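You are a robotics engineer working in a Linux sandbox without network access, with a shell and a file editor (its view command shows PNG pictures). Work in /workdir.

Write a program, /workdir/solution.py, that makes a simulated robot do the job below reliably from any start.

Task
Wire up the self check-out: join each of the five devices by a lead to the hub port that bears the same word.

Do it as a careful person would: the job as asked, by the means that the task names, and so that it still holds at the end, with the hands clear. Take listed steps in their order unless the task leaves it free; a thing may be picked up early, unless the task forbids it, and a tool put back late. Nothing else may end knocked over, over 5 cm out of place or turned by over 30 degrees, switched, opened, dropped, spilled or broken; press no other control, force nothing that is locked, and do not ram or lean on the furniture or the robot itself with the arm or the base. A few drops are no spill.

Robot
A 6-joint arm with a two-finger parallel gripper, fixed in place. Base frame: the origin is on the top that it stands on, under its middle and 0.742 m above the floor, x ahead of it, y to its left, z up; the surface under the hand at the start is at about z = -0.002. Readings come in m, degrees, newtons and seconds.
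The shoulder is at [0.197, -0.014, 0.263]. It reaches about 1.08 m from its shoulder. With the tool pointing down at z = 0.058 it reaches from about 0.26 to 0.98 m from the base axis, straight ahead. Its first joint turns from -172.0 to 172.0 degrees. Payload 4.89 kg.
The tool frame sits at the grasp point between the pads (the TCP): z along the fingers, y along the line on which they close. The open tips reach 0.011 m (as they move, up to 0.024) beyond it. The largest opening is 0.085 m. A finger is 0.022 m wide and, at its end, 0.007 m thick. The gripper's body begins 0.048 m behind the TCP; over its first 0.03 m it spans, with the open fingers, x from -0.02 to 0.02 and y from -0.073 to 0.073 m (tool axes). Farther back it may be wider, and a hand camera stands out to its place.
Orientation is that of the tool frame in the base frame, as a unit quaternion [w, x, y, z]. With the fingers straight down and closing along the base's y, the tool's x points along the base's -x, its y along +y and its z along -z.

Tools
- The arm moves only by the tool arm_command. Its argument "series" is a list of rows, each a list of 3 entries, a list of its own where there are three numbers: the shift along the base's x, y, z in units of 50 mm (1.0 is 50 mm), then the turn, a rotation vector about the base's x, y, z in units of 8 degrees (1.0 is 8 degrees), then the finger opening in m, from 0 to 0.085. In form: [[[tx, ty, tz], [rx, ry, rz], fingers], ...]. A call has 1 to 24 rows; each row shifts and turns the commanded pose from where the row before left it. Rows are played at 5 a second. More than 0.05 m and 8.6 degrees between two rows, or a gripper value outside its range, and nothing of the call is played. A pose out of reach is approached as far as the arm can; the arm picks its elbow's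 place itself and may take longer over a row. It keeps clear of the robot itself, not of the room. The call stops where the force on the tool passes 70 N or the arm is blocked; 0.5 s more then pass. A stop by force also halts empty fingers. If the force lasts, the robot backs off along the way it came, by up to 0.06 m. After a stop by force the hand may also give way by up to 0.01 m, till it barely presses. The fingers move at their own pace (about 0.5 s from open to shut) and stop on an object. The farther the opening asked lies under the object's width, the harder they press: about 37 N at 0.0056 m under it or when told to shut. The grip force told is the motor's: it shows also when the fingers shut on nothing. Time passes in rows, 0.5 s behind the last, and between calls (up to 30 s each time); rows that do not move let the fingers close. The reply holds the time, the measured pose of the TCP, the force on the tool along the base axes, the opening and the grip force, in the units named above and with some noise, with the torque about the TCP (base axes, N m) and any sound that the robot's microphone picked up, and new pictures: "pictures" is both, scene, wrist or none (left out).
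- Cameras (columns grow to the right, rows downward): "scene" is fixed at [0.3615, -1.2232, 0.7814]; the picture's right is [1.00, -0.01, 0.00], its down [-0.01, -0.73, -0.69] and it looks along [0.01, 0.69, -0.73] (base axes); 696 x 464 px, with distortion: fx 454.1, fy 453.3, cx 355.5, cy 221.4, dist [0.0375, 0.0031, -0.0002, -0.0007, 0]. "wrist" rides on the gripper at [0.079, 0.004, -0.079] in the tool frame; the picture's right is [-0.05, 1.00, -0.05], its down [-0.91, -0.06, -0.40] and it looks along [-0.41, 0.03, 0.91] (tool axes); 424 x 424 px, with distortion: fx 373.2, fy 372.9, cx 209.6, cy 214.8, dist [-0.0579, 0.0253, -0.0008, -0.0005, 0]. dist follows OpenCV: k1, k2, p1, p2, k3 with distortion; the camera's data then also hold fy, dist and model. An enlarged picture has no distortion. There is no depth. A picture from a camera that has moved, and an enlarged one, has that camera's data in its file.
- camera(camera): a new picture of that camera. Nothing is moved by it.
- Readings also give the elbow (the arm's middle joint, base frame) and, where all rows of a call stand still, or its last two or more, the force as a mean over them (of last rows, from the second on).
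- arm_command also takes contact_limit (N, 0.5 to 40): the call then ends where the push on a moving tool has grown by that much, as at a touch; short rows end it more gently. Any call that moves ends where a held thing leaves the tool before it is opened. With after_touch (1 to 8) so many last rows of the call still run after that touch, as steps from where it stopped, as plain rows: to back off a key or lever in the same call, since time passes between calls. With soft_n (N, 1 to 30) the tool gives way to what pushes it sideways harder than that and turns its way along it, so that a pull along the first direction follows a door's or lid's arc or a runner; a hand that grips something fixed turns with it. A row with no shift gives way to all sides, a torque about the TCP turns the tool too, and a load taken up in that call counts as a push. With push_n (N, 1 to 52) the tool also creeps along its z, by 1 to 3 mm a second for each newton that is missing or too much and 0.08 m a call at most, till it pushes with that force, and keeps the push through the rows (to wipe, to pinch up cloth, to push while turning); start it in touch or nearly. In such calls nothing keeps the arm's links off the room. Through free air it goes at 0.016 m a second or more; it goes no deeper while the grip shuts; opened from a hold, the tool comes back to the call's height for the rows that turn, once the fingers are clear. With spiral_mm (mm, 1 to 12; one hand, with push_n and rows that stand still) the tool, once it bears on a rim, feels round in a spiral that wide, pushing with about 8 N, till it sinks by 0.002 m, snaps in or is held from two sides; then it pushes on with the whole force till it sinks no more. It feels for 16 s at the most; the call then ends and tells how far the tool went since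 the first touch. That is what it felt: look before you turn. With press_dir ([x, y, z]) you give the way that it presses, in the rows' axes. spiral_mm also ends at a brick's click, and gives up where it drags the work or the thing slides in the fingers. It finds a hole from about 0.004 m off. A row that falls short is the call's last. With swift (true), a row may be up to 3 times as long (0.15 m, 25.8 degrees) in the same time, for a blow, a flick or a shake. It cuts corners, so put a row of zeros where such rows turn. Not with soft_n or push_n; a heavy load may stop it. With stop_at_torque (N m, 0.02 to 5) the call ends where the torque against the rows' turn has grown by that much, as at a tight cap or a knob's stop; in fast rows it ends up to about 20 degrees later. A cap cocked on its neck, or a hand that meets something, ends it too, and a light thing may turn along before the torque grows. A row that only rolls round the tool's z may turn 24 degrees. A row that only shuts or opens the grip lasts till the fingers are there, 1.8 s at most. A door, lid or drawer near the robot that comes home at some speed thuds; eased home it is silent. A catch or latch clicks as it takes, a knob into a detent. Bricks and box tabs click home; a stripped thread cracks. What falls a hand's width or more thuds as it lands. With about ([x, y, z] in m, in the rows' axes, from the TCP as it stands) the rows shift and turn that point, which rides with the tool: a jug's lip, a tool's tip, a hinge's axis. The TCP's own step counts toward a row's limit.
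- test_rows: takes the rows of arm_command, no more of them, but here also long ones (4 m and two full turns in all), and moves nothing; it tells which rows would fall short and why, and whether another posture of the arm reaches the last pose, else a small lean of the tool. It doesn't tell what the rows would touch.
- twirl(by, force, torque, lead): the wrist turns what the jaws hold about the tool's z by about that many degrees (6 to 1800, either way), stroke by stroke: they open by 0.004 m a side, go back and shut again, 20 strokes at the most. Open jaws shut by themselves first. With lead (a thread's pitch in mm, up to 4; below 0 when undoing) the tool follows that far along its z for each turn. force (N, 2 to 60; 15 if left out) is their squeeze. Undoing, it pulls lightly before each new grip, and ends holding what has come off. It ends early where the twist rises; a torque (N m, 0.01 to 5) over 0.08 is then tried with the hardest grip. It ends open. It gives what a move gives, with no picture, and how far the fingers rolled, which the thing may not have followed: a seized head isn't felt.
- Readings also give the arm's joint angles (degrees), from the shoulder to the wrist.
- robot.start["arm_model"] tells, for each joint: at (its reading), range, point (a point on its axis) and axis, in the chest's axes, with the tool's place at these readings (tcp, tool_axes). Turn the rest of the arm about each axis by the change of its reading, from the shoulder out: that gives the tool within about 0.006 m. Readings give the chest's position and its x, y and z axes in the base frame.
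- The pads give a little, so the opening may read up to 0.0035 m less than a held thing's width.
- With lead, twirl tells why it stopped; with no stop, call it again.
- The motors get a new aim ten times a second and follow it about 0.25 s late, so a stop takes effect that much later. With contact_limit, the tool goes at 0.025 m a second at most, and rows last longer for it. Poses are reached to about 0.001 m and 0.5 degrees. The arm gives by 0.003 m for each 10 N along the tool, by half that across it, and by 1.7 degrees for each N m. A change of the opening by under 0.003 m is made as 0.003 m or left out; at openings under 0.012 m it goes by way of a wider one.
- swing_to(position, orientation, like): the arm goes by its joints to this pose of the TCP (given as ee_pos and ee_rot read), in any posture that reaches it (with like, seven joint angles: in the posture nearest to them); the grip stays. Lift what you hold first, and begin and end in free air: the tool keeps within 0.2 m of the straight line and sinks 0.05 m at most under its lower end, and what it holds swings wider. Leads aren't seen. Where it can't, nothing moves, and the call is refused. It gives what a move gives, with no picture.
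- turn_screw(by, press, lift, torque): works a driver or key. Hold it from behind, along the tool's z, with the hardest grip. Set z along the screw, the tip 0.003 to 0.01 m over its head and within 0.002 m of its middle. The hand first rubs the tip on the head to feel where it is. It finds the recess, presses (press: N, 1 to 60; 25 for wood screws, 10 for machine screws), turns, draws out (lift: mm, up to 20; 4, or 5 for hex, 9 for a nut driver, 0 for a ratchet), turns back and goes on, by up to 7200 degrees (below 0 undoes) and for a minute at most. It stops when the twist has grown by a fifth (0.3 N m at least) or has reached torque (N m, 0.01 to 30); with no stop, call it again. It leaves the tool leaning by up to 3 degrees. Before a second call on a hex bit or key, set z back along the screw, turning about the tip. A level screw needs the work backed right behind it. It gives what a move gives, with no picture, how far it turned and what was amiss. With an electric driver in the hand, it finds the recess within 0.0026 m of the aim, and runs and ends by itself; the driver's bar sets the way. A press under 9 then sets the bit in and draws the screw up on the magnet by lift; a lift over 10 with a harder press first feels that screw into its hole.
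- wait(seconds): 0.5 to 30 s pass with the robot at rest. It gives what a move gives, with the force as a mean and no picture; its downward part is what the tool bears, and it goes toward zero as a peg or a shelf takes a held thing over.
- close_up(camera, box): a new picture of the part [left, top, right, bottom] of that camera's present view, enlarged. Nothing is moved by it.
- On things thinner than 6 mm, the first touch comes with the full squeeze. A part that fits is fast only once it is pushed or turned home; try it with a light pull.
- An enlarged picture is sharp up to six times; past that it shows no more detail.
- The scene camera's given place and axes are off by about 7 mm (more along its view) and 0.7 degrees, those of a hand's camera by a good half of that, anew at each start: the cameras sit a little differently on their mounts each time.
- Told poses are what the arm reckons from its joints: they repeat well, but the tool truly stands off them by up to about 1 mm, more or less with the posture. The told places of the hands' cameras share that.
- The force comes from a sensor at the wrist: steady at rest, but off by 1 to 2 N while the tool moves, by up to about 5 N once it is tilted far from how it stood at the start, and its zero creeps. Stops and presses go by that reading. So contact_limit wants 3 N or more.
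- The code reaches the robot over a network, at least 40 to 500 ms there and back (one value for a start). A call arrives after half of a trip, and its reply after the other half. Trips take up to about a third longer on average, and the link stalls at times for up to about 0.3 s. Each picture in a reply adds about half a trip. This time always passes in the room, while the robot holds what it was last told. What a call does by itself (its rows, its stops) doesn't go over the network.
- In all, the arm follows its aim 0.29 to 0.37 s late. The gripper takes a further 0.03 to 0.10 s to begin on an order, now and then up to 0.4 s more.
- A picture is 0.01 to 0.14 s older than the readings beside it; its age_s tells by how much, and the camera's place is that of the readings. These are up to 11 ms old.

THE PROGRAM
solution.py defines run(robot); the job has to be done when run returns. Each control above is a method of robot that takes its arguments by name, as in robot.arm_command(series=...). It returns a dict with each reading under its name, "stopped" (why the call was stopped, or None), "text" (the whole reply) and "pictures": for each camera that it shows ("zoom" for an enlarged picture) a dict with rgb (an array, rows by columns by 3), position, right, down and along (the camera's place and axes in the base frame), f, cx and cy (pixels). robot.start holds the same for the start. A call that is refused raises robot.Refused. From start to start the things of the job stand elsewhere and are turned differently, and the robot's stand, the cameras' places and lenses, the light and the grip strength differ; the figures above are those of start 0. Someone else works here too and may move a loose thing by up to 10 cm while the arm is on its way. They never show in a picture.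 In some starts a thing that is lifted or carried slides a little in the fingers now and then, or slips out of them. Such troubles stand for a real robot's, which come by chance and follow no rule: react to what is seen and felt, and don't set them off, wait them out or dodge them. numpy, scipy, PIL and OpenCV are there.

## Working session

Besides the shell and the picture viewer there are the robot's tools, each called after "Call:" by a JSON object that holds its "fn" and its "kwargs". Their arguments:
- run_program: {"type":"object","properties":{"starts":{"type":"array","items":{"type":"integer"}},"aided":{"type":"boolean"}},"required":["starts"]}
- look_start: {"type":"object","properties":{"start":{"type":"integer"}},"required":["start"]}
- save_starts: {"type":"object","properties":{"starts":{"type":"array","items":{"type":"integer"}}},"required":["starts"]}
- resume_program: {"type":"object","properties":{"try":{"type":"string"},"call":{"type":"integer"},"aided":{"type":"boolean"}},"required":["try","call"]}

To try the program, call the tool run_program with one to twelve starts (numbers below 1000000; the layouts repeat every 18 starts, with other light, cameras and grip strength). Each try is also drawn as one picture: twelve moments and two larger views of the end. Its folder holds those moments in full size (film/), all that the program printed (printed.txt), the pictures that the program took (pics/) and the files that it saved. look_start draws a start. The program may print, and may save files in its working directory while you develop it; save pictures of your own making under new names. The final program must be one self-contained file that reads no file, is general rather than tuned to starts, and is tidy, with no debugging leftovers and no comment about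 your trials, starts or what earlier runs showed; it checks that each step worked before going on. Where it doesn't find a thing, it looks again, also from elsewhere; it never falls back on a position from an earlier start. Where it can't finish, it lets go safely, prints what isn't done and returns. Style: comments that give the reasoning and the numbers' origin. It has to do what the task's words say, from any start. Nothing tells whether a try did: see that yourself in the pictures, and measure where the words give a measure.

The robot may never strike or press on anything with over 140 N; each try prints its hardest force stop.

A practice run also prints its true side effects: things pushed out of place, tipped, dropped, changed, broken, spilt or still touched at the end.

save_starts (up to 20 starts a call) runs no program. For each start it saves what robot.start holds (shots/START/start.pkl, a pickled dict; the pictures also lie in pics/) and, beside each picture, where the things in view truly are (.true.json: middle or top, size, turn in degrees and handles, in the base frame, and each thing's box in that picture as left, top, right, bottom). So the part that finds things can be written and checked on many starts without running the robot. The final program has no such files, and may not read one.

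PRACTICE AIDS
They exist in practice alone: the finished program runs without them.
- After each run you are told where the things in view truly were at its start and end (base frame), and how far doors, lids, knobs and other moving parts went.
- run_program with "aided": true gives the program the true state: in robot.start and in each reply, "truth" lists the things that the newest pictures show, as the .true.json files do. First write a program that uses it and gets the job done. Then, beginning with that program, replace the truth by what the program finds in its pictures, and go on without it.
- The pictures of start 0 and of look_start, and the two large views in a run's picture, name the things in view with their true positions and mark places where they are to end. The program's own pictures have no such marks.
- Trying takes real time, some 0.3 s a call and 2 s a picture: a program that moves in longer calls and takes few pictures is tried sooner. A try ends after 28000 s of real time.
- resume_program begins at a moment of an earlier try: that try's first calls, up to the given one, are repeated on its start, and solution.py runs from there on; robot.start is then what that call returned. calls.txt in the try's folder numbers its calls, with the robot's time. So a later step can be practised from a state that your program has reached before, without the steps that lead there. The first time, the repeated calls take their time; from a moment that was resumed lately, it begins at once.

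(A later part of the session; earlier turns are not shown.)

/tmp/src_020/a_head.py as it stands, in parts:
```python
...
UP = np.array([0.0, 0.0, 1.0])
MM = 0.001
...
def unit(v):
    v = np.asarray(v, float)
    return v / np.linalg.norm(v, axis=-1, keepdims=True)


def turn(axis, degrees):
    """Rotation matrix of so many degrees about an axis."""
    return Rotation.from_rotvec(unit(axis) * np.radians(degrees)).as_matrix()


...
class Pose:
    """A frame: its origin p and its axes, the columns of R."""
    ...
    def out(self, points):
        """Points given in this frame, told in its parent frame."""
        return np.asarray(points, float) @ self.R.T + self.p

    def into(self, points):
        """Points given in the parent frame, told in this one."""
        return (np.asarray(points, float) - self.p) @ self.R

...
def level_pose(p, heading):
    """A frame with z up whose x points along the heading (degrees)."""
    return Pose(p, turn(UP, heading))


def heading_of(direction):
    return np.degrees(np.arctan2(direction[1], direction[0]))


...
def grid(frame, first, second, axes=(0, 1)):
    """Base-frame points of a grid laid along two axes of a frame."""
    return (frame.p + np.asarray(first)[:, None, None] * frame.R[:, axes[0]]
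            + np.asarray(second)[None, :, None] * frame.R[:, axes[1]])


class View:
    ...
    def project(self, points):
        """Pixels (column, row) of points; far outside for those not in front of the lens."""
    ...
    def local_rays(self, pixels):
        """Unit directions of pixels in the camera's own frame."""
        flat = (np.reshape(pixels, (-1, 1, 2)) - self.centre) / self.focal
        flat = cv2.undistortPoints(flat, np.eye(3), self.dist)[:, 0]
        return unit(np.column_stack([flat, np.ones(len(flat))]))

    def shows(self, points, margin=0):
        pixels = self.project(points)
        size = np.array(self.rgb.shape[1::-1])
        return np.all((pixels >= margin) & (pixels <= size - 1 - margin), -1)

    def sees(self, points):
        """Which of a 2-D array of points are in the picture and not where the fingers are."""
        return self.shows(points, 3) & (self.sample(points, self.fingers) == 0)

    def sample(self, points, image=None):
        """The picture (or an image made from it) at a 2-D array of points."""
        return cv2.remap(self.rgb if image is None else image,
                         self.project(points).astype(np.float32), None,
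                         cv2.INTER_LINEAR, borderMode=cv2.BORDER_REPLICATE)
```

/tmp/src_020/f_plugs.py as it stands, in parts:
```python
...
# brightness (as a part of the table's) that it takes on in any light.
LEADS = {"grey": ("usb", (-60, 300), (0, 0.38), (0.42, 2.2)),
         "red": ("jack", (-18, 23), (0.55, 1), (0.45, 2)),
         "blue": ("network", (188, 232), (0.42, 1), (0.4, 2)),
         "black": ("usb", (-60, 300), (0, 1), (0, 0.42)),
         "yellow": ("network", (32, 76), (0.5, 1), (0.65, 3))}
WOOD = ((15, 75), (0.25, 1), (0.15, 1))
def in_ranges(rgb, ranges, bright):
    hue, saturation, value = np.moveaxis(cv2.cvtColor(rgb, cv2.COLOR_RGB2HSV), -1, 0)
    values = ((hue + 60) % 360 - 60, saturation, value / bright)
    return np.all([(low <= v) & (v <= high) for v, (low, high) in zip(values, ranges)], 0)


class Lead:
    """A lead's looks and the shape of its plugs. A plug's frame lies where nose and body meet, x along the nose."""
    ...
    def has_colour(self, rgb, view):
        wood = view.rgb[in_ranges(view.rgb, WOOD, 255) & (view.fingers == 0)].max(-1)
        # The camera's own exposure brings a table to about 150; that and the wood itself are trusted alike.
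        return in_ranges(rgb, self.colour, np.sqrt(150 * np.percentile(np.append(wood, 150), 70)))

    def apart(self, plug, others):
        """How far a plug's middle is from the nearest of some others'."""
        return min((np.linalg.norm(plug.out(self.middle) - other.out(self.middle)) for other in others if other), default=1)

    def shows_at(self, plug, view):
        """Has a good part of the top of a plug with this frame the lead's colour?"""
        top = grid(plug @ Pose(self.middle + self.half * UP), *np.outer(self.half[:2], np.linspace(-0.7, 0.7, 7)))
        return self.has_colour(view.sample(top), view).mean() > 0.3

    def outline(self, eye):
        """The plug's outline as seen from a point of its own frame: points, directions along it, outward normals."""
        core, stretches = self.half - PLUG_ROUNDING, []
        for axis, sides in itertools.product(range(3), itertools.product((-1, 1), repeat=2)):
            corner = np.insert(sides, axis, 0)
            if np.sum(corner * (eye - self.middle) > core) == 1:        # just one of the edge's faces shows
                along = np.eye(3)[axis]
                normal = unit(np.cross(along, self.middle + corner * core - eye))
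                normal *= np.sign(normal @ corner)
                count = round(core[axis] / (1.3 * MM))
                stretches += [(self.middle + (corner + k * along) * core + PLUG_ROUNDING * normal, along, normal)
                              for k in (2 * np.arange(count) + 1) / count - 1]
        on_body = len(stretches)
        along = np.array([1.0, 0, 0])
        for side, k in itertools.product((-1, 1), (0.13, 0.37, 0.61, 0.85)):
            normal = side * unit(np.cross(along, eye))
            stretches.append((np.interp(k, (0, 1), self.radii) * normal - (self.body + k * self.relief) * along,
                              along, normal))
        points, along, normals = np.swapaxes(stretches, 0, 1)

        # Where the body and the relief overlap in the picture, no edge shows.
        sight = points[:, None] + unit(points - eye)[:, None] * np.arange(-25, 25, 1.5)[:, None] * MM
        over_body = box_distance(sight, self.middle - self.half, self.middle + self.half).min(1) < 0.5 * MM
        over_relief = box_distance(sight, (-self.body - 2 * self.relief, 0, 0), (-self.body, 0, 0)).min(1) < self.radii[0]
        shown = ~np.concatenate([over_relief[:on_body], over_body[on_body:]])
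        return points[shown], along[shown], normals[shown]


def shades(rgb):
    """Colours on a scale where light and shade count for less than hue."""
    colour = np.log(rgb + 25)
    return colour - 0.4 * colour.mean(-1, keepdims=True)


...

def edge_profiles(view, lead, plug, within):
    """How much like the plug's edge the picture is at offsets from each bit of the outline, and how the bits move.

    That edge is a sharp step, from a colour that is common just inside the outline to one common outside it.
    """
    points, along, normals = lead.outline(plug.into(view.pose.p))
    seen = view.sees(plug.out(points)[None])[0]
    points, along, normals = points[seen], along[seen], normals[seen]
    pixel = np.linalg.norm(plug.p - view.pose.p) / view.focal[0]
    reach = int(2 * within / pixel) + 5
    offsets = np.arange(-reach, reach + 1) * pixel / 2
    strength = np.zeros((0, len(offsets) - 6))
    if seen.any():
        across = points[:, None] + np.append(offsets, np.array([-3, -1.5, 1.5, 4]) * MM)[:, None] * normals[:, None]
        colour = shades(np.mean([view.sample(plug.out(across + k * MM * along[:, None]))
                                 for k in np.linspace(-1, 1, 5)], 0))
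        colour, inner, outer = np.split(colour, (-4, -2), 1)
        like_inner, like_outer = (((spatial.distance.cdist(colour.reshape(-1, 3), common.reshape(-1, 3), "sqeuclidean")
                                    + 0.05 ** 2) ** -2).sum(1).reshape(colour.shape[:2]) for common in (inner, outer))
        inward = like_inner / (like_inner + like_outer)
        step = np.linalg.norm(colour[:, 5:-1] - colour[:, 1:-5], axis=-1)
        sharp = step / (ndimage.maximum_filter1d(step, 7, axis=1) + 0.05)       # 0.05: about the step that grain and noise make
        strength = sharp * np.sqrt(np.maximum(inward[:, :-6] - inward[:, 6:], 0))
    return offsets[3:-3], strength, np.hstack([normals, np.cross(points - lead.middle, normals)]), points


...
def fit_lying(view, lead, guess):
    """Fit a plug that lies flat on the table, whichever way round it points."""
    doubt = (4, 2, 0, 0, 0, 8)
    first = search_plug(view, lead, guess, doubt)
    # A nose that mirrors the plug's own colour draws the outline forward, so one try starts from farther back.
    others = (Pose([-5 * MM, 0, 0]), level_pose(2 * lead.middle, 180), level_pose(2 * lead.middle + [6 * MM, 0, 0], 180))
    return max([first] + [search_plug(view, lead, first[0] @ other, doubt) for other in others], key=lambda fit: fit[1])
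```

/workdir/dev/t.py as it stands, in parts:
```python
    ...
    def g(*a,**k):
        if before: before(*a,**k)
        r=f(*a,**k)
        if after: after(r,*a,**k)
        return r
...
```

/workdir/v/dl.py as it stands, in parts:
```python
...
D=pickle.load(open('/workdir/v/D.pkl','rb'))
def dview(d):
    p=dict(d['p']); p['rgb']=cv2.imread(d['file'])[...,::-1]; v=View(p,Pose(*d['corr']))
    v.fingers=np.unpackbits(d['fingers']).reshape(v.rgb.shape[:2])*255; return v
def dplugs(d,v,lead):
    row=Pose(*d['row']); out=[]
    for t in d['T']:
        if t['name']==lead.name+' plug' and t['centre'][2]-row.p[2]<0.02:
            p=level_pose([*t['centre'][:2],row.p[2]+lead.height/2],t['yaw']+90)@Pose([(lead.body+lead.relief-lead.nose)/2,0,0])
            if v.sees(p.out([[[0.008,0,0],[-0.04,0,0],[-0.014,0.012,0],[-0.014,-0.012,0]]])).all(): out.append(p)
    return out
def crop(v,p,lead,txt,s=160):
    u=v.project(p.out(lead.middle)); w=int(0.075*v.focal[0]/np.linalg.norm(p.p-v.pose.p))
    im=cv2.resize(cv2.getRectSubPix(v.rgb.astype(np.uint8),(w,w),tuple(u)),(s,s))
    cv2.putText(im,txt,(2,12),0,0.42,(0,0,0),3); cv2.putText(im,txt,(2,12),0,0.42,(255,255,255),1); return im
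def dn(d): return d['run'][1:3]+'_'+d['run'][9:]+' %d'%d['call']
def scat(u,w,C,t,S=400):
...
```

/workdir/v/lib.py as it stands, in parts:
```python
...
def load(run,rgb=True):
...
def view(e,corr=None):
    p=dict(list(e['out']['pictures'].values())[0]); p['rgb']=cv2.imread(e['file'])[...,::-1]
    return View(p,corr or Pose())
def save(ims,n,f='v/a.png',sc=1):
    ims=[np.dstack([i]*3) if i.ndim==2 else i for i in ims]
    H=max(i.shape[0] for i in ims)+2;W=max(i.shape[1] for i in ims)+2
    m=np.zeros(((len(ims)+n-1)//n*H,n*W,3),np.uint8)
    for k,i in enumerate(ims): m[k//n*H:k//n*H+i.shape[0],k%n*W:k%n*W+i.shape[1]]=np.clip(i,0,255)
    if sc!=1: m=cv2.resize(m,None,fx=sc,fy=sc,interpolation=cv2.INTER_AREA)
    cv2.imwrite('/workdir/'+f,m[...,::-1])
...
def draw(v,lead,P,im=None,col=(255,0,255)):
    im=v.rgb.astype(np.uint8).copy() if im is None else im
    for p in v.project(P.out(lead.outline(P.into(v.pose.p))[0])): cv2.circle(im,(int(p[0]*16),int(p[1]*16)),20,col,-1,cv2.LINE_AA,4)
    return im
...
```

View /workdir/v/a.png

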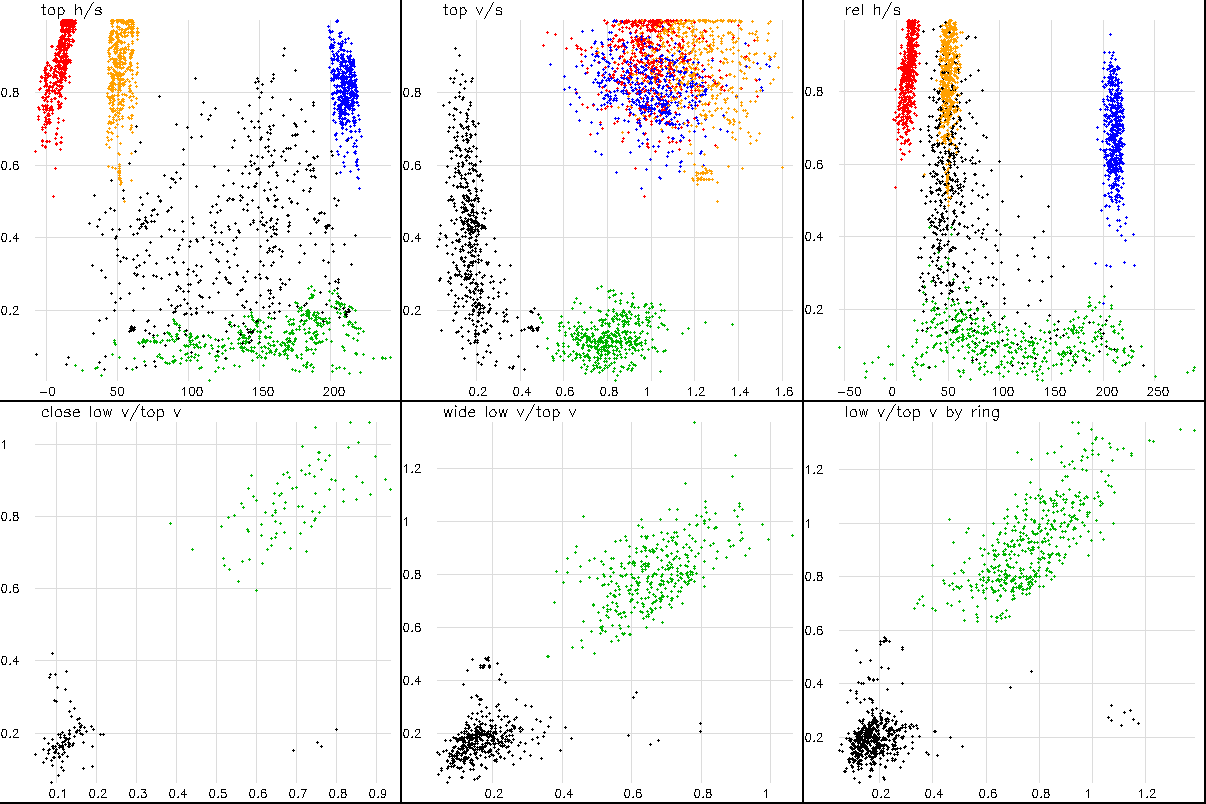

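```bash
cd /workdir && export OMP_NUM_THREADS=1 OPENBLAS_NUM_THREADS=1; cat > v/ev.py <<'E'
# recall of plug_guesses; usage: ev.py [variant.py] [names]
exec(open('/workdir/v/dl.py').read())
if len(sys.argv)>1 and sys.argv[1]!='-': exec(open(sys.argv[1]).read())
def overcord(v,lead,p,rng):
    v=copy.copy(v); im=cv2.resize(v.rgb,None,fx=2,fy=2)
    c=p.out([rng.uniform(-0.035,0),rng.uniform(-0.008,0.008),0.01]); a=rng.uniform(0,np.pi); k=rng.uniform(-12,12)
    s=np.linspace(-0.07,0.07,30); d=np.array([np.cos(a),np.sin(a),0]); n=np.cross(UP,d)
    pts=v.project(c+s[:,None]*d+(k*s*s/2)[:,None]*n)*2+0.5
    cols=[c for nm,c in zip(LEADS,[(120,128,125),(170,35,15),(30,80,170),(22,24,22),(190,170,30)]) if nm!=lead.name]
    cv2.polylines(im,[pts.round().astype(np.int32)],False,cols[rng.integers(4)],int(round(2*0.0055*v.focal[0]/np.linalg.norm(c-v.pose.p))))
    m=np.abs(im-cv2.resize(v.rgb,None,fx=2,fy=2)).max(-1)>0; m=cv2.resize(m.astype(np.float32),None,fx=.5,fy=.5,interpolation=cv2.INTER_AREA)>0
    v.rgb=np.where(m[...,None],cv2.resize(im,None,fx=.5,fy=.5,interpolation=cv2.INTER_AREA),v.rgb); return v
def cases(names,per=3,kind='camera'):
    rng=np.random.default_rng(0); cnt={}
    for i in rng.permutation(len(D)):
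        d=D[i]
        if d['kind']!=kind or d['p']['along'][2]>-0.85: continue
        v=None
        for n in names:
            key=(d['run'][9:],n)
            if cnt.get(key,0)>=(per*4 if key in(('32','yellow'),('29','yellow'),('27','black'),('21','black')) else per): continue
            v=v or dview(d); lead=Lead(n,d['sc']); row=Pose(*d['row'])
            spot=v.pose.p+v.pose.R[:,2]*(row.p[2]-v.pose.p[2])/v.pose.R[2,2]; rad=0.6*np.linalg.norm(spot-v.pose.p)
            if rad>0.25: continue
            al=dplugs(d,v,lead); P=[p for p in al if np.abs(p.out(lead.middle)-spot)[:2].max()<rad-0.005]
            if P: cnt[key]=cnt.get(key,0)+1; yield d,v,lead,row,spot,rad,P[0],al,np.random.default_rng(i)
if __name__=='__main__' and sys.argv[0].endswith('ev.py'):
    ims=[];t0=time.time()
    for name in (sys.argv[2].split(',') if len(sys.argv)>2 else LEADS):
      ranks=[[],[]]
      for d,v0,lead,row,spot,rad,p,al,rng in cases([name],3 if name=='yellow' else 2):
        for o,v in enumerate((v0,overcord(v0,lead,p,rng))):
            G=[g for g in plug_guesses(v,lead,spot,rad,row,10) if lead.apart(g,[q for q in al if q is not p])>0.01]
            ok=[k for k,g in enumerate(G) if lead.apart(g,[p])<0.008 and abs(g.into(p.out(lead.middle))[1])<0.0045 and abs(g.R[:,0]@p.R[:,0])>0.95]
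            ranks[o].append(min(ok[0],8) if ok else 9)
            if ranks[o][-1]>4: ims.append((o,crop(v,p,lead,dn(d)+' %d'%ranks[o][-1])))
      print(name,*[np.bincount(r,minlength=10) for r in ranks],round(time.time()-t0))
    if ims: save([i for o,i in sorted(ims,key=lambda x:x[0])][:32],8)
E
cat > v/g1.py <<'E'
PAR=dict(eval(os.environ.get('PAR','{}')))
LEADS['yellow']=("network", (32, 76), (0.4, 1), (0.65, 3))
def plug_guesses(view, lead, spot, radius, row, count):
    span = np.arange(-radius - 0.04, radius + 0.04, MM)
    plane = grid(Pose([spot[0], spot[1], row.p[2] + lead.height / 2]), span, span)
    rgb = cv2.GaussianBlur(view.sample(plane), (0, 0), PAR.get('blur',0.8))
    seen = ndimage.minimum_filter(view.sees(plane), 15) & (row.into(plane)[..., 0] < 0)
    has = lead.has_colour(rgb, view) | lead.has_colour(0.65*rgb, view)
    likely = (cv2.blur(has.astype(np.float32),(11,11))>0.35) & seen
    at = np.argwhere(likely[40:-40:2, 40:-40:2]) * 2 + 40
    if not len(at):
        return []
    colour = shades(rgb)
    steps = np.concatenate([(colour - np.roll(colour, 8, axis))[seen][::7] for axis in (0, 1)])
    size = np.linalg.norm(steps,axis=1)
    steps = steps[size<np.percentile(size,60)]
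    w,V=np.linalg.eigh(steps.T@steps/len(steps)); w=w+PAR.get('reg',0.03)*w.max()+1e-6
    colour=(colour@(V/np.sqrt(w))).astype(np.float32)
    colour, cells = colour.reshape(-1, 3), at @ (len(span), 1)
    inner, outer = lead.width / MM / 2 - 3.5, lead.width / MM / 2 + 4.5
    inside = [(x, y) for x in (-10, 0, 10) for y in (-inner, inner)] + [(-18, 0), (-22, 0)]
    outside = [(x, side * y) for x, y in ((-9, outer), (0, outer), (9, outer), (-21, 7)) for side in (-1, 1)]
    ny=0.5 if lead.kind=='jack' else 3
    nose=[(20,-ny),(20,ny)]; beside=[(20,-11),(20,11),(14.3+lead.nose/MM+4,0)]
    headings, scores = np.arange(0, 360, 10), []
    e=PAR.get('e',1); ei=PAR.get('ei',3)
    for heading in headings:
        steps = np.round(np.array(inside + outside+nose+beside) @ turn(UP, heading)[:2, :2].T).astype(int) @ (len(span), 1)
        probes = colour[steps[:, None] + cells]
        ok = has.ravel()[steps[:8, None] + cells]+np.float32(1e-3)
        flanks=[(probes[k:6:2]*ok[k:6:2,:,None]).sum(0)/ok[k:6:2].sum(0)[:,None] for k in (0,1)]
        unlike = np.sqrt(np.min([((probes[:18] - flank)**2).sum(-1) for flank in flanks], 0))
        spread = (unlike[:8]*ok).sum(0)/ok.sum(0) + ei
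        n=np.linalg.norm(probes[18:]-probes[16:18].mean(0),axis=-1)
        scores.append(np.mean(np.log(unlike[8:16] + e), 0)*PAR.get('wo',1) +PAR.get('wn',0.5)*np.log(unlike[16:]+e).mean(0)+PAR.get('wb',0.5)*np.log(n+e).mean(0) - PAR.get('wi',1)*np.log(spread)+PAR.get('wk',3)*ok.mean(0))
    best, which, guesses = np.max(scores, 0), np.argmax(scores, 0), []
    while len(guesses) < count and best.max() > -9:
        k = best.argmax()
        guesses.append(level_pose(plane[tuple(at[k])], headings[which[k]]) @ Pose(-lead.middle))
        best[np.linalg.norm(at - at[k], axis=1) < 14] = -np.inf
    return guesses
E
(python3 v/ev.py - > /tmp/o1 &  python3 v/ev.py v/g1.py > /tmp/o2; wait); cat /tmp/o1 /tmp/o2
```

```text
grey [68  4  0  0  0  0  0  0  0  0] [48  4  1  0  0  0  0  0  0 19] 17
red [70  1  1  0  0  0  0  0  0  0] [30  8  2  0  0  0  2  1  0 29] 29
blue [72  0  0  0  0  0  0  0  0  0] [50  5  0  0  0  0  0  0  0 17] 40
black [74  2  0  0  0  0  0  0  0  8] [47  3  1  0  0  0  0  1  0 32] 56
yellow [109   4   2   0   0   0   0   0   1  10] [32  8  4  2  0  3  0  1  3 73] 138
grey [72  0  0  0  0  0  0  0  0  0] [60  5  2  0  0  0  0  0  0  5] 24
red [67  4  0  1  0  0  0  0  0  0] [31  4  3  1  1  2  1  1  1 27] 41
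blue [72  0  0  0  0  0  0  0  0  0] [46 12  2  1  0  1  0  0  0 10] 56
black [83  0  1  0  0  0  0  0  0  0] [49  9  4  2  1  2  1  1  1 14] 83
yellow [111   2   5   1   3   1   1   0   1   1] [66 13 10  5  1  2  2  1  1 25] 206
```

```bash
cd /workdir && export OMP_NUM_THREADS=1 OPENBLAS_NUM_THREADS=1; cat > v/g2.py <<'E'
LEADS['yellow']=("network", (32, 76), (0.4, 1), (0.65, 3))
FN='flank rel nose beside spread ok okout cordok cordline lr wood okback nosesat oknose back wspread'.split()
def feats(view, lead, spot, radius, row):
    span = np.arange(-radius - 0.04, radius + 0.04, MM)
    plane = grid(Pose([spot[0], spot[1], row.p[2] + lead.height / 2]), span, span)
    rgb = cv2.GaussianBlur(view.sample(plane), (0, 0), 0.8)
    seen = ndimage.minimum_filter(view.sees(plane), 15) & (row.into(plane)[..., 0] < 0)
    has = lead.has_colour(rgb, view) | lead.has_colour(0.65*rgb, view)
    wood=in_ranges(rgb,WOOD,255).ravel(); sat=cv2.cvtColor(rgb,cv2.COLOR_RGB2HSV)[...,1].ravel()
    likely = (cv2.blur(has.astype(np.float32),(11,11))>0.25) & seen
    at = np.argwhere(likely[40:-40:2, 40:-40:2]) * 2 + 40
    colour = shades(rgb)
    steps = np.concatenate([(colour - np.roll(colour, 8, axis))[seen][::7] for axis in (0, 1)])
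    size = np.linalg.norm(steps,axis=1)
    steps = steps[size<np.percentile(size,60)]
    w,V=np.linalg.eigh(steps.T@steps/len(steps)); w=w+REG*w.max()+1e-6
    colour=(colour@(V/np.sqrt(w))).astype(np.float32)
    colour, cells = colour.reshape(-1, 3), at @ (len(span), 1)
    inner, outer = lead.width / MM / 2 - 3, lead.width / MM / 2 + 4.5
    inside = [(x, y) for x in (-10, 0, 10) for y in (-inner, inner)] + [(-18, 0), (-22, 0)]
    outside = [(x, side * y) for x, y in ((-9, outer), (0, outer), (9, outer), (-21, 7)) for side in (-1, 1)]
    ny=0 if lead.kind=='jack' else 3
    nose=[(20,-ny),(20,ny)]; beside=[(20,-5-2*ny),(20,5+2*ny),(14.3+lead.nose/MM+4,0)]; cord=[(-29,0),(-29,-7),(-29,7)]
    F=[]; nrm=lambda x:np.sqrt(np.einsum('...i,...i',x,x))
    for heading in np.arange(0, 360, 10):
        steps = np.round(np.array(inside + outside+nose+beside+cord) @ turn(UP, heading)[:2, :2].T).astype(int) @ (len(span), 1)
        idx=steps[:, None] + cells
        probes = colour[idx]; OK=has.ravel()[idx]
        ok = OK[:8]+np.float32(1e-3)
        flanks=[(probes[k:6:2]*ok[k:6:2,:,None]).sum(0)/ok[k:6:2].sum(0)[:,None] for k in (0,1)]
        unlike = np.minimum(*[nrm(probes - flank) for flank in flanks]); lu=np.log(unlike+1)
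        F.append([lu[8:14].mean(0),lu[14:16].mean(0),lu[16:18].mean(0),np.log(nrm(probes[18:21]-probes[16:18].mean(0))+1).mean(0),
          (lu[:6]*ok[:6]).sum(0)/ok[:6].sum(0),ok[:6].mean(0),OK[8:16].mean(0),OK[21],np.log(1+nrm(probes[22:24]-probes[21]).min(0)),
          np.log(1+nrm(probes[8:16:2]-probes[9:16:2])).mean(0),wood[idx[np.r_[8:16,18:21,22,23]]].mean(0),ok[6:8].mean(0),sat[idx[16:18]].mean(0),OK[16:18].mean(0),
          np.log(1+nrm(probes[14:16]-probes[7]).min(0)),lu[6:8].mean(0)])
    return np.array(F,np.float32).transpose(2,0,1),plane[tuple(at.T)]
def tops(S,xy,n):
    best,which=S.max(1),S.argmax(1); out=[]
    while len(out)<n and len(best) and best.max()>-1e8:
        k=best.argmax(); out.append((k,which[k])); best[np.linalg.norm(xy-xy[k],axis=1)<0.014]=-1e9
    return out
E
cat > v/tr.py <<'E'
exec(open('/workdir/v/ev.py').read().split("if __name__")[0].replace("if len(sys.argv)>1 and sys.argv[1]!='-'","if 0")); exec(open('/workdir/v/g2.py').read())
REG=float(sys.argv[2]); out=[]
W0=np.array([[.75,.25,.5,.5,-1,2,0,0,0,0,0,1,0,0,0,-.2],[.75,.25,.5,.5,-1,6,-2,1,.3,-.3,2,2,0,-1,.3,-.2],[.5,.25,.2,.2,-.5,3,-1,0,.5,-.5,0,1,-2,0,.5,0]])
for name in sys.argv[1].split(','):
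  for d,v0,lead,row,spot,rad,p,al,rng in cases([name],3 if name=='yellow' else 2):
    for o,v in enumerate((v0,overcord(v0,lead,p,rng))):
        F,xy=feats(v,lead,spot,rad,row)
        if not len(xy): continue
        loc=p.into(xy)-lead.middle; dh=(np.arange(0,360,10)-heading_of(p.R[:,0])+180)%360-180
        pos=((np.abs(loc[:,0])<0.004)&(np.abs(loc[:,1])<0.0025))[:,None]&(np.abs(dh)<11)
        near=((np.abs(loc[:,0])<0.008)&(np.abs(loc[:,1])<0.0045))[:,None]&(np.abs(np.cos(np.radians(dh)))>0.95)
        for q in al:
            if q is not p: near|=(np.linalg.norm(xy-q.out(lead.middle),axis=1)<0.02)[:,None]
        idx=set()
        for w in W0: idx|=set(tops(np.where(near,-1e9,F@w),xy,25))
        out.append((name,o,dn(d),F[pos],np.array([F[i] for i in idx]).reshape(-1,len(FN)),np.array([xy[i[0]] for i in idx])))
pickle.dump(out,open('/tmp/F_%s_%s.pkl'%(sys.argv[1][:3],sys.argv[2]),'wb'))
E
(python3 v/tr.py yellow 0.03 &  python3 v/tr.py grey,red,blue,black 0.03; wait); ls -la /tmp/F_*
cat > v/tr2.py <<'E'
import pickle,numpy as np,sys
from scipy import optimize,special
np.set_printoptions(suppress=True,linewidth=200,precision=2)
FN='flank rel nose beside spread ok okout cordok cordline lr wood okback nosesat oknose back wspread'.split()
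A=sum([pickle.load(open('/tmp/F_%s_%s.pkl'%(n,sys.argv[1]),'rb')) for n in ('yel','gre')],[])
print('no pos',sum(len(a[3])==0 for a in A),len(A)); A=[a for a in A if len(a[3]) and len(a[4])]
def pad(k):
    n=max(len(a[k]) for a in A); X=np.zeros((len(A),n,len(FN))); M=np.full((len(A),n),-1e9)
    for i,a in enumerate(A): X[i,:len(a[k])]=a[k]; M[i,:len(a[k])]=0
    return X,M
P,PM=pad(3); N,NM=pad(4)
def fit(use):
    u=[FN.index(n) for n in use]; p,n=P[...,u],N[...,u]
    def f(w):
        a,b=p@w+PM,n@w+NM; la,lb=special.logsumexp(a,1),special.logsumexp(b,1); s=special.expit(lb-la)
        g=(np.einsum('ik,ikf->if',np.exp(b-lb[:,None]),n)-np.einsum('ik,ikf->if',np.exp(a-la[:,None]),p))
        return np.logaddexp(0,lb-la).sum()+0.05*w@w,s@g+0.1*w
    r=optimize.minimize(f,np.zeros(len(u)),jac=True); return r.x,r.fun,u
def ranks(w,u):
    R={}
    for a in A:
        s=a[4][:,u]@w; xy=a[5][s>(a[3][:,u]@w).max()]; c=[]
        for x in xy:
            if all(np.linalg.norm(x-y)>0.014 for y in c): c.append(x)
        R.setdefault((a[0]=='yellow',a[1]),[]).append(min(len(c),5))
    return ' '.join(str(np.bincount(R[k],minlength=6)) for k in sorted(R))
use=FN[:]
while len(use)>3:
    w,l,u=fit(use); print(round(l),dict(zip(use,w.round(1).tolist())),'\n    ',ranks(w,u))
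    use.remove(min(use,key=lambda n:fit([m for m in use if m!=n])[1]))
E
python3 v/tr2.py 0.03
```

```text
-rw-r--r-- 1 agent agent 3355224 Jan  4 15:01 /tmp/F_gre_0.03.pkl
-rw-r--r-- 1 agent agent 1903719 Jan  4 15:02 /tmp/F_yel_0.03.pkl
no pos 1 852
82 {'flank': 4.0, 'rel': 1.1, 'nose': -0.2, 'beside': 0.8, 'spread': 2.3, 'ok': 4.5, 'okout': 3.9, 'cordok': 1.0, 'cordline': -1.8, 'lr': 1.0, 'wood': 10.4, 'okback': -3.1, 'nosesat': -2.4, 'oknose': -0.2, 'back': 1.3, 'wspread': -0.5} 
     [294   6   0   0   0   0] [281  15   1   2   0   0] [119   4   2   1   0   0] [116   9   0   1   0   0]
82 {'flank': 4.0, 'rel': 1.1, 'nose': -0.2, 'beside': 0.8, 'spread': 2.3, 'ok': 4.5, 'okout': 4.0, 'cordok': 1.0, 'cordline': -1.8, 'lr': 1.0, 'wood': 10.4, 'okback': -3.1, 'nosesat': -2.5, 'back': 1.3, 'wspread': -0.6} 
     [294   6   0   0   0   0] [281  15   1   2   0   0] [119   4   2   1   0   0] [115  10   0   1   0   0]
82 {'flank': 3.9, 'rel': 1.2, 'beside': 0.8, 'spread': 2.3, 'ok': 4.4, 'okout': 3.8, 'cordok': 1.1, 'cordline': -1.8, 'lr': 1.0, 'wood': 10.3, 'okback': -3.3, 'nosesat': -2.5, 'back': 1.3, 'wspread': -0.6} 
     [294   6   0   0   0   0] [279  17   1   2   0   0] [119   5   1   1   0   0] [116   9   0   1   0   0]
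83 {'flank': 4.0, 'rel': 1.1, 'beside': 0.7, 'spread': 2.4, 'ok': 4.2, 'okout': 4.0, 'cordline': -1.6, 'lr': 0.9, 'wood': 10.2, 'okback': -2.5, 'nosesat': -2.4, 'back': 1.1, 'wspread': -0.6} 
     [294   4   2   0   0   0] [279  17   1   2   0   0] [120   4   1   1   0   0] [114   9   1   2   0   0]
85 {'flank': 3.9, 'rel': 0.8, 'beside': 0.7, 'spread': 2.4, 'ok': 4.1, 'okout': 3.4, 'cordline': -1.7, 'lr': 1.0, 'wood': 10.3, 'okback': -1.4, 'nosesat': -2.8, 'back': 1.2} 
     [292   7   1   0   0   0] [280  17   0   1   1   0] [120   3   2   1   0   0] [112  10   3   1   0   0]
87 {'flank': 4.3, 'beside': 0.6, 'spread': 2.4, 'ok': 4.0, 'okout': 3.4, 'cordline': -1.8, 'lr': 1.0, 'wood': 9.7, 'okback': -1.7, 'nosesat': -3.0, 'back': 1.3} 
     [294   5   1   0   0   0] [280  16   1   1   1   0] [115   8   2   0   1   0] [113   8   4   1   0   0]
92 {'flank': 4.4, 'spread': 2.5, 'ok': 4.7, 'okout': 3.1, 'cordline': -1.8, 'lr': 0.9, 'wood': 10.2, 'okback': -1.9, 'nosesat': -3.0, 'back': 1.2} 
     [292   7   1   0   0   0] [275  19   3   1   1   0] [115   7   4   0   0   0] [115   6   4   1   0   0]
98 {'flank': 3.6, 'spread': 2.4, 'ok': 4.7, 'cordline': -1.8, 'lr': 0.9, 'wood': 10.2, 'okback': -1.8, 'nosesat': -3.1, 'back': 1.2} 
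     [294   4   2   0   0   0] [274  22   1   0   1   1] [111  11   3   0   1   0] [112   9   3   2   0   0]
105 {'flank': 3.9, 'spread': 2.4, 'ok': 5.1, 'cordline': -1.9, 'wood': 8.0, 'okback': -1.8, 'nosesat': -2.7, 'back': 1.2} 
     [294   5   0   1   0   0] [275  20   1   1   0   2] [114   8   3   1   0   0] [112  10   2   0   2   0]
115 {'flank': 3.9, 'spread': 2.3, 'ok': 4.6, 'cordline': -1.8, 'wood': 8.9, 'nosesat': -2.9, 'back': 1.3} 
     [294   5   0   0   0   1] [273  21   3   1   0   1] [115   8   3   0   0   0] [113  10   0   2   1   0]
132 {'flank': 4.5, 'ok': 7.7, 'cordline': -1.1, 'wood': 7.9, 'nosesat': -2.9, 'back': 1.3} 
     [296   1   3   0   0   0] [263  24   5   3   3   1] [113   8   4   1   0   0] [102  17   1   2   1   3]
146 {'flank': 4.6, 'ok': 7.2, 'wood': 9.2, 'nosesat': -3.1, 'back': 0.5} 
     [296   1   1   1   0   1] [264  23   4   5   1   2] [110  10   4   2   0   0] [102  15   2   1   0   6]
153 {'flank': 4.7, 'ok': 7.5, 'wood': 8.9, 'nosesat': -3.2} 
     [295   2   2   0   0   1] [267  21   5   3   1   2] [112   9   5   0   0   0] [92 24  4  1  0  5]
```

```bash
cd /workdir && export OMP_NUM_THREADS=1 OPENBLAS_NUM_THREADS=1; python3 - <<'E'
s=open('v/tr.py').read()
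s=s.replace("for name in sys.argv[1]","""EX=[{'flank': 4.0, 'rel': 1.1, 'nose': -0.2, 'beside': 0.8, 'spread': 2.3, 'ok': 4.5, 'okout': 3.9, 'cordok': 1.0, 'cordline': -1.8, 'lr': 1.0, 'wood': 10.4, 'okback': -3.1, 'nosesat': -2.4, 'oknose': -0.2, 'back': 1.3, 'wspread': -0.5},
{'flank': 4.7, 'ok': 7.5, 'wood': 8.9, 'nosesat': -3.2},{'flank': 3, 'ok': 7.5, 'wood': 8, 'nosesat': -3,'beside':1,'back':1,'spread':-1},{'flank': 3, 'ok': 7.5, 'wood': 8,'beside':1.5,'rel':1.5},
{'flank': 3, 'ok': 7.5, 'wood': 8,'nose':1.5,'back':1.5,'lr':-1},{'flank': 2, 'ok': 12, 'wood': 12,'nosesat':-8}]
W0=np.vstack([W0]+[[e.get(n,0) for n in FN] for e in EX])
for name in sys.argv[1]""")
open('v/tr.py','w').write(s)
E
(python3 v/tr.py yellow 0.03 &  python3 v/tr.py grey,red,blue,black 0.03; wait);  python3 v/tr2.py 0.03 | tail -20
```

```text
173 {'flank': 4.5, 'rel': 1.9, 'beside': 1.6, 'spread': -1.2, 'ok': 8.1, 'okout': 2.4, 'cordok': 1.0, 'cordline': 0.4, 'wood': 9.0, 'nosesat': -2.9, 'oknose': -1.9, 'back': 0.9, 'wspread': -0.7} 
     [298   1   1   0   0   0] [263  23   6   4   0   3] [119   6   1   0   0   0] [112   7   2   1   0   4]
175 {'flank': 4.4, 'rel': 1.9, 'beside': 1.6, 'spread': -1.3, 'ok': 8.3, 'okout': 2.3, 'cordok': 1.2, 'wood': 8.9, 'nosesat': -2.9, 'oknose': -1.8, 'back': 1.2, 'wspread': -0.6} 
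     [298   1   1   0   0   0] [263  20   8   2   4   2] [119   6   1   0   0   0] [112   7   2   0   1   4]
179 {'flank': 4.1, 'rel': 1.7, 'beside': 1.6, 'spread': -1.3, 'ok': 8.5, 'cordok': 1.3, 'wood': 9.1, 'nosesat': -3.0, 'oknose': -1.9, 'back': 1.3, 'wspread': -0.6} 
     [297   1   1   1   0   0] [261  24   6   3   1   4] [120   5   1   0   0   0] [111   7   2   1   1   4]
185 {'flank': 4.2, 'rel': 1.7, 'beside': 1.7, 'spread': -1.6, 'ok': 9.3, 'cordok': 1.9, 'wood': 8.9, 'nosesat': -3.0, 'oknose': -1.9, 'back': 1.2} 
     [297   2   1   0   0   0] [260  25   6   4   0   4] [120   5   1   0   0   0] [111   8   0   2   0   5]
202 {'flank': 4.2, 'rel': 1.6, 'beside': 1.7, 'spread': -1.7, 'ok': 9.3, 'cordok': 1.9, 'wood': 9.2, 'nosesat': -3.5, 'back': 1.1} 
     [297   1   2   0   0   0] [253  29   8   3   2   4] [118   6   1   0   1   0] [110   6   2   2   0   6]
224 {'flank': 5.1, 'beside': 1.8, 'spread': -1.7, 'ok': 9.2, 'cordok': 1.7, 'wood': 9.2, 'nosesat': -3.7, 'back': 1.4} 
     [296   3   1   0   0   0] [251  31  10   2   2   3] [118   5   1   2   0   0] [108   3   8   0   0   7]
244 {'flank': 5.4, 'beside': 1.8, 'spread': -1.9, 'ok': 9.8, 'wood': 9.2, 'nosesat': -3.7, 'back': 1.3} 
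     [296   3   1   0   0   0] [248  35   6   6   2   2] [115   5   5   0   0   1] [104  10   3   2   2   5]
285 {'flank': 5.0, 'beside': 1.6, 'ok': 6.6, 'wood': 9.3, 'nosesat': -3.9, 'back': 1.2} 
     [296   1   1   1   0   1] [250  33   7   3   3   3] [112   0   1   0   1  12] [95 14  5  1  2  9]
331 {'flank': 4.4, 'beside': 1.6, 'ok': 6.8, 'nosesat': -3.6, 'back': 1.2} 
     [293   4   3   0   0   0] [244  34  13   2   2   4] [108   4   1   0   0  13] [88 20  6  1  2  9]
395 {'flank': 4.6, 'beside': 1.4, 'ok': 7.2, 'back': 1.2} 
     [283  15   1   0   1   0] [233  45  12   4   0   5] [102   7   2   1   1  13] [75 27  8  2  0 14]
```

```bash
cd /workdir && export OMP_NUM_THREADS=1 OPENBLAS_NUM_THREADS=1; cp -r src /tmp/src_021; python3 - <<'E'
s=open('src/f_plugs.py').read()
a=s.index("def plug_guesses"); b=s.index("def edge_profiles")
s=s[:a]+'''def against_grain(rgb, table):
    """The colours of a map of the table, on a scale where the wood's own differences count about 1 in any direction.

    Wood varies in brightness and hardly in hue, so this brings out even a yellow plug on yellow wood.
    """
    colour = shades(rgb)
    steps = np.concatenate([(colour - np.roll(colour, 8, axis))[table] for axis in (0, 1)])
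    sizes = np.linalg.norm(steps, axis=1)
    steps = steps[sizes <= np.percentile(sizes, 60)]        # the larger ones are the edges of things
    variances, axes = np.linalg.eigh(steps.T @ steps / len(steps))
    return colour @ (axes / np.sqrt(variances + 0.03 * variances.max() + 1e-6))


def plug_guesses(view, lead, spot, radius, row, count):
    """Frames of the likeliest plugs lying round a spot, each with a score. A cord may lie across them."""
    span = np.arange(-radius - 0.04, radius + 0.04, MM)
    plane = grid(Pose([spot[0], spot[1], row.p[2] + lead.height / 2]), span, span)
    rgb = cv2.GaussianBlur(view.sample(plane), (0, 0), 0.8)
    table = ndimage.minimum_filter(view.sees(plane), 15) & (row.into(plane)[..., 0] < 0)
    coloured = (lead.has_colour(rgb, view) | lead.has_colour(0.65 * rgb, view)) + np.float32(0.001)     # even with a sheen
    at = np.argwhere((table & (cv2.blur(coloured, (11, 11)) > 0.25))[40:-40:2, 40:-40:2]) * 2 + 40
    if not len(at):
        return []
    colour = against_grain(rgb, table).reshape(-1, 3)
    wood, saturation = in_ranges(rgb, WOOD, 255).ravel(), cv2.cvtColor(rgb, cv2.COLOR_RGB2HSV)[..., 1].ravel()

    def unlike(cells, other):
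        difference = colour[cells] - other
        return np.log1p(np.sqrt(np.einsum("...i,...i", difference, difference)))

    # Probes in mm from the body's middle, each on the left and on the right.
    half, on_nose = lead.width / MM / 2, 0 if lead.kind == "jack" else 3
    groups = ([(x, half - 3) for x in (-10, 0, 10)], [(-27, 0)], [(20, on_nose)],
              [(x, half + 4.5) for x in (-9, 0, 9)] + [(-21, 7)], [(20, 5 + 2 * on_nose), (lead.nose / MM + 18, 2)])
    headings, scores = np.arange(0, 360, 10), []
    for heading in headings:
        steps = (np.round(np.multiply([[(1, 1)], [(1, -1)]], group) @ turn(UP, heading)[:2, :2].T) for group in groups)
        body, cord, nose, by_body, by_nose = ((step.astype(int) @ (len(span), 1))[..., None] + at @ (len(span), 1)
                                              for step in steps)
        weights = coloured.flat[body]
        sides = (colour[body] * weights[..., None]).sum(1) / weights.sum(1)[..., None]     # one may be in the shade
        # The cues, weighted by how well each tells plugs from other patches in pictures of the table.
        cues = ((5, weights), (1, coloured.flat[cord]), (3, wood[by_body]), (1.5, wood[by_nose]), (-2, saturation[nose]),
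                (3.5, np.minimum(*(unlike(by_body, side) for side in sides))),
                (-1, np.minimum(*(unlike(body, side) for side in sides)) * weights / weights.mean((0, 1))),
                (1, unlike(by_nose, colour[nose].mean((0, 1)))))
        scores.append(sum(weight * cue.mean((0, 1)) for weight, cue in cues))
    best, which, guesses = np.max(scores, 0), np.argmax(scores, 0), []
    while len(guesses) < count and best.max() > 0:
        k = best.argmax()
        guesses.append((level_pose(plane[tuple(at[k])], headings[which[k]]) @ Pose(-lead.middle), best[k]))
        best[np.linalg.norm(at - at[k], axis=1) < 14] = 0
    return guesses


'''+s[b:]
a=s.index("LEADS = {"); b=s.index("WOOD =")
s=s[:a]+'''LEADS = {"grey": ("usb", (-60, 300), (0, 0.38), (0.4, 2.2)),
         "red": ("jack", (-18, 23), (0.5, 1), (0.35, 2)),
         "blue": ("network", (188, 232), (0.42, 1), (0.35, 2)),
         "black": ("usb", (-60, 300), (0, 1), (0, 0.4)),
         "yellow": ("network", (36, 72), (0.4, 1), (0.55, 3))}
'''+s[b:]
a=s.index("    def shows_at"); b=s.index("    def outline")
s=s[:a]+'''    def shows_at(self, plug, view):
        """Has a good part of the top of a plug with this frame the lead's colour?

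        A sheen can make all of a black top grey, but not all of the round relief. So that has half a say in the brightness.
        """
        spread = np.linspace(-0.7, 0.7, 7)
        top = view.sample(grid(plug @ Pose(self.middle + self.half * UP), *np.outer(self.half[:2], spread)))
        relief = view.sample(grid(plug, (spread - 1.3) * self.relief / 2 - self.body, spread * self.radii[1]))
        dimming = np.percentile(relief.max(-1), 25) / (np.median(top.max(-1)) + 1)
        return self.has_colour(top * float(1 + min(dimming, 1)) / 2, view).mean() > 0.3

'''+s[b:]
open('src/f_plugs.py','w').write(s)
E
cat > v/ev2.py <<'E'
exec(open('/workdir/v/ev.py').read().split("if __name__")[0])
ims=[];t0=time.time();R=[]
for name in sys.argv[2].split(','):
  ranks=[[],[]]
  for ci,(d,v0,lead,row,spot,rad,p,al,rng) in enumerate(cases([name],3 if name=='yellow' else 2)):
    for o,v in enumerate((v0,overcord(v0,lead,p,rng))):
        G=[g for g in plug_guesses(v,lead,spot,rad,row,6) if lead.apart(g[0],[q for q in al if q is not p])>0.02][:5]
        ok=[k for k,(g,s) in enumerate(G) if lead.apart(g,[p])<0.008 and abs(g.into(p.out(lead.middle))[1])<0.0045 and abs(g.R[:,0]@p.R[:,0])>0.95]
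        ranks[o].append(ok[0] if ok else 5)
        for k,(g,s) in enumerate(G):
            f,q=fit_lying(v,lead,g)
            R.append((list(LEADS).index(name),ci,o,k,s,q,lead.apart(g,[p]),lead.apart(f,[p]),f.R[:,0]@p.R[:,0],lead.shows_at(f,v)))
  print(name,*[np.bincount(r,minlength=6) for r in ranks],round(time.time()-t0))
np.save('/tmp/R_'+sys.argv[2][:3],R)
E
(python3 v/ev2.py - yellow,red &  python3 v/ev2.py - grey,blue,black; wait)
cat > v/t6.py <<'E'
exec(open('/workdir/v/dl.py').read())
R=np.vstack([np.load('/tmp/R_%s.npy'%n) for n in ('yel','gre')]); ims=[]
good=(R[:,7]<0.004)&(R[:,8]>0.98); near=R[:,6]<0.012
C=np.where(good[:,None],np.where(R[:,2:3]>0,(0,0,255),(0,170,0)),np.where(near[:,None],(255,170,0),(255,0,0)))
for k,n in enumerate(LEADS):
    m=(R[:,0]==k)&((R[:,6]>0.03)|near); ims.append(scat(R[m,4],R[m,5],C[m],n))
save(ims,3)
E
python3 v/t6.py
```

```text
grey [72  0  0  0  0  0] [66  3  0  0  0  3] 85
blue [72  0  0  0  0  0] [67  2  0  0  0  3] 161
black [83  0  0  1  0  0] [79  2  0  1  0  2] 275
yellow [119   2   2   0   1   2] [102   7   0   0   2  15] 205
red [72  0  0  0  0  0] [46  5  4  2  1 14] 294
```

View /workdir/v/a.png

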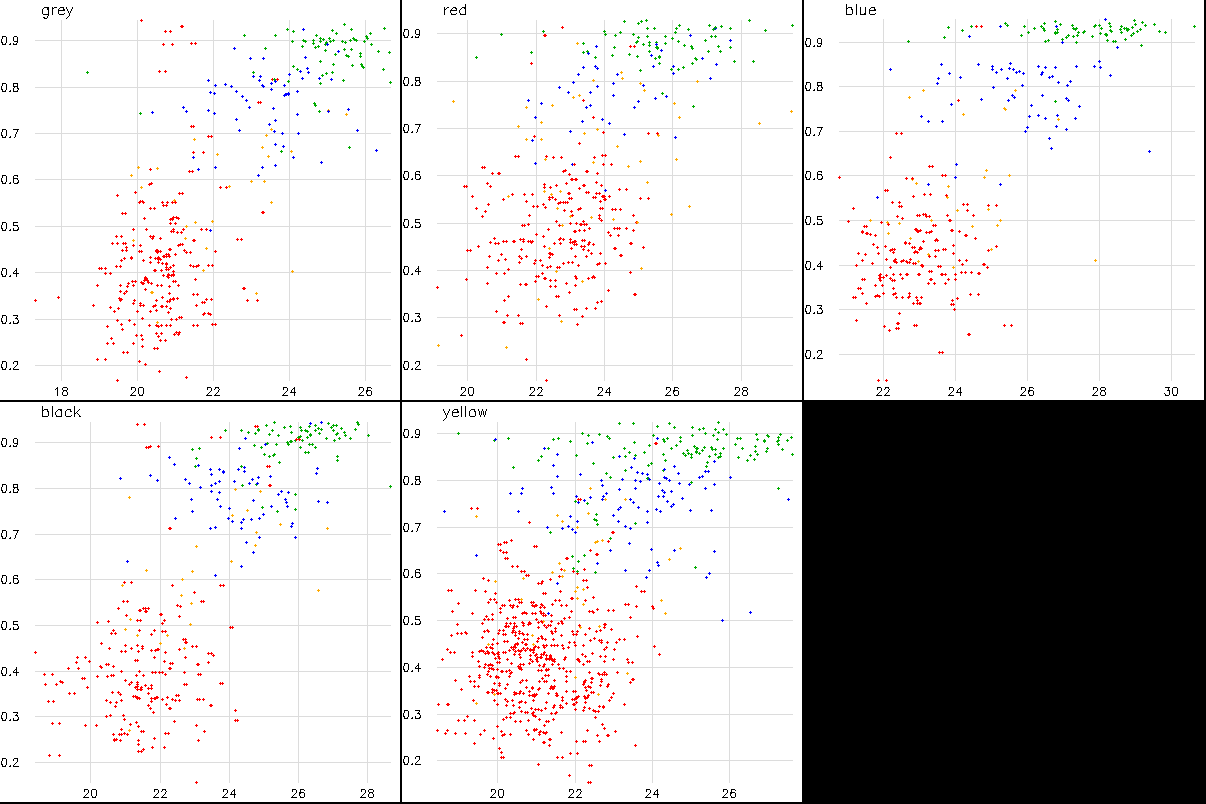

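```bash
cd /workdir && export OMP_NUM_THREADS=1 OPENBLAS_NUM_THREADS=1; python3 - <<'E'
s=open('src/f_plugs.py').read()
s=s.replace("guesses.append((level_pose(plane[tuple(at[k])], headings[which[k]]) @ Pose(-lead.middle), best[k]))","guesses.append(level_pose(plane[tuple(at[k])], headings[which[k]]) @ Pose(-lead.middle))")
s=s.replace("lying round a spot, each with a score. A cord","lying round a spot. A cord")
open('src/f_plugs.py','w').write(s)
E
cat > v/ev3.py <<'E'
exec(open('/workdir/v/ev.py').read().split("if __name__")[0])
ims=[];R=[]
for i,d in list(enumerate(D))[int(sys.argv[2])::2]:
    if d['kind']=='camera': continue
    v0=dview(d); row=Pose(*d['row']); spot=v0.pose.p+v0.pose.R[:,2]*(row.p[2]+0.006-v0.pose.p[2])/v0.pose.R[2,2]
    r=v0.local_rays([[212,212]])[0]@v0.pose.R.T; spot=v0.pose.p+r*(row.p[2]+0.006-v0.pose.p[2])/r[2]
    for k,name in enumerate(LEADS):
        lead=Lead(name,d['sc'])
        al=[level_pose([*t['centre'][:2],row.p[2]+lead.height/2],t['yaw']+90)@Pose([(lead.body+lead.relief-lead.nose)/2,0,0]) for t in d['T'] if t['name']==name+' plug' and t['centre'][2]-row.p[2]<0.03]
        P=[p for p in al if np.linalg.norm(p.out(lead.middle)-spot)<0.02]
        seated=[np.array(t['centre']) for t in d['T'] if t['name']==name+' plug' and t['centre'][2]-row.p[2]>=0.03]
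        for o,v in enumerate([v0]+[overcord(v0,lead,p,np.random.default_rng(i)) for p in P[:i%4<2]]):
            fits=[fit_lying(v,lead,g) for g in plug_guesses(v,lead,spot,0.016,row,2)]
            fits=[f for f in fits if lead.shows_at(f[0],v)]
            if not fits:
                if P: R.append((k,i,o,0,1,0,1)); ims.append((0,crop(v,P[0],lead,dn(d)+' none')))
                continue
            f,q=max(fits,key=lambda f:f[1]); sight=unit(f.out(lead.middle)-v.pose.p)
            if any(np.linalg.norm(np.cross(s-v.pose.p,sight))<0.015 for s in seated) and not P: continue
            good=any(lead.apart(f,[p])<0.006 and f.R[:,0]@p.R[:,0]>0.98 for p in al); whole=v.shows(f.out([[0,0,0],[-lead.body-lead.relief,0,0]])).all()
            R.append((k,i,o,q,len(P),good,whole))
            if (q>0.47 and not good) or (P and q<0.55):
                w=copy.copy(v); w.rgb=draw(v,lead,f); ims.append((o,crop(w,f,lead,dn(d)+name[:3]+' %.2f'%q)))
np.save('/tmp/C_'+sys.argv[2],R); pickle.dump(ims,open('/tmp/I_'+sys.argv[2],'wb'))
E
time (python3 v/ev3.py - 0 &  python3 v/ev3.py - 1; wait)
cat > v/t7.py <<'E'
exec(open('/workdir/v/dl.py').read())
R=np.vstack([np.load('/tmp/C_%s.npy'%n) for n in (0,1)]); ims=sum([pickle.load(open('/tmp/I_%d'%n,'rb')) for n in (0,1)],[])
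B=np.arange(0,1.01,0.05); print(B)
for t,m in (('true',(R[:,5]>0)&(R[:,2]==0)),('true occl',(R[:,5]>0)&(R[:,2]==1)),('misfit',(R[:,5]==0)&(R[:,4]>0)&(R[:,2]==0)),('misfit occl',(R[:,5]==0)&(R[:,2]>0)),('false',(R[:,5]==0)&(R[:,4]==0)&(R[:,6]>0))): print(t,np.histogram(R[m,3],B)[0])
print(len(ims)); save([i for o,i in sorted(ims,key=lambda x:x[0])][:48],8)
E
python3 v/t7.py
```

```text
[0.   0.05 0.1  0.15 0.2  0.25 0.3  0.35 0.4  0.45 0.5  0.55 0.6  0.65 0.7  0.75 0.8  0.85 0.9  0.95 1.  ]
true [  0   0   0   0   0   0   0   0   0   6   9  12  15  41  48  80 147 134  70   0]
true occl [ 0  0  0  0  0  0  1  9  7 16 26 32 35 44 42 23 14  2  0  0]
misfit [2 0 0 1 0 0 3 0 0 1 3 4 0 0 0 0 0 0 0 0]
misfit occl [3 0 0 0 2 3 5 7 9 1 2 1 1 0 1 0 0 0 0 0]
false [  1   2  53 162 144  95  54  26   4   0   0   0   1   0   0   0   0   0   0   0]
125
real	6m45.676s
user	13m6.170s
sys	0m1.744s
```

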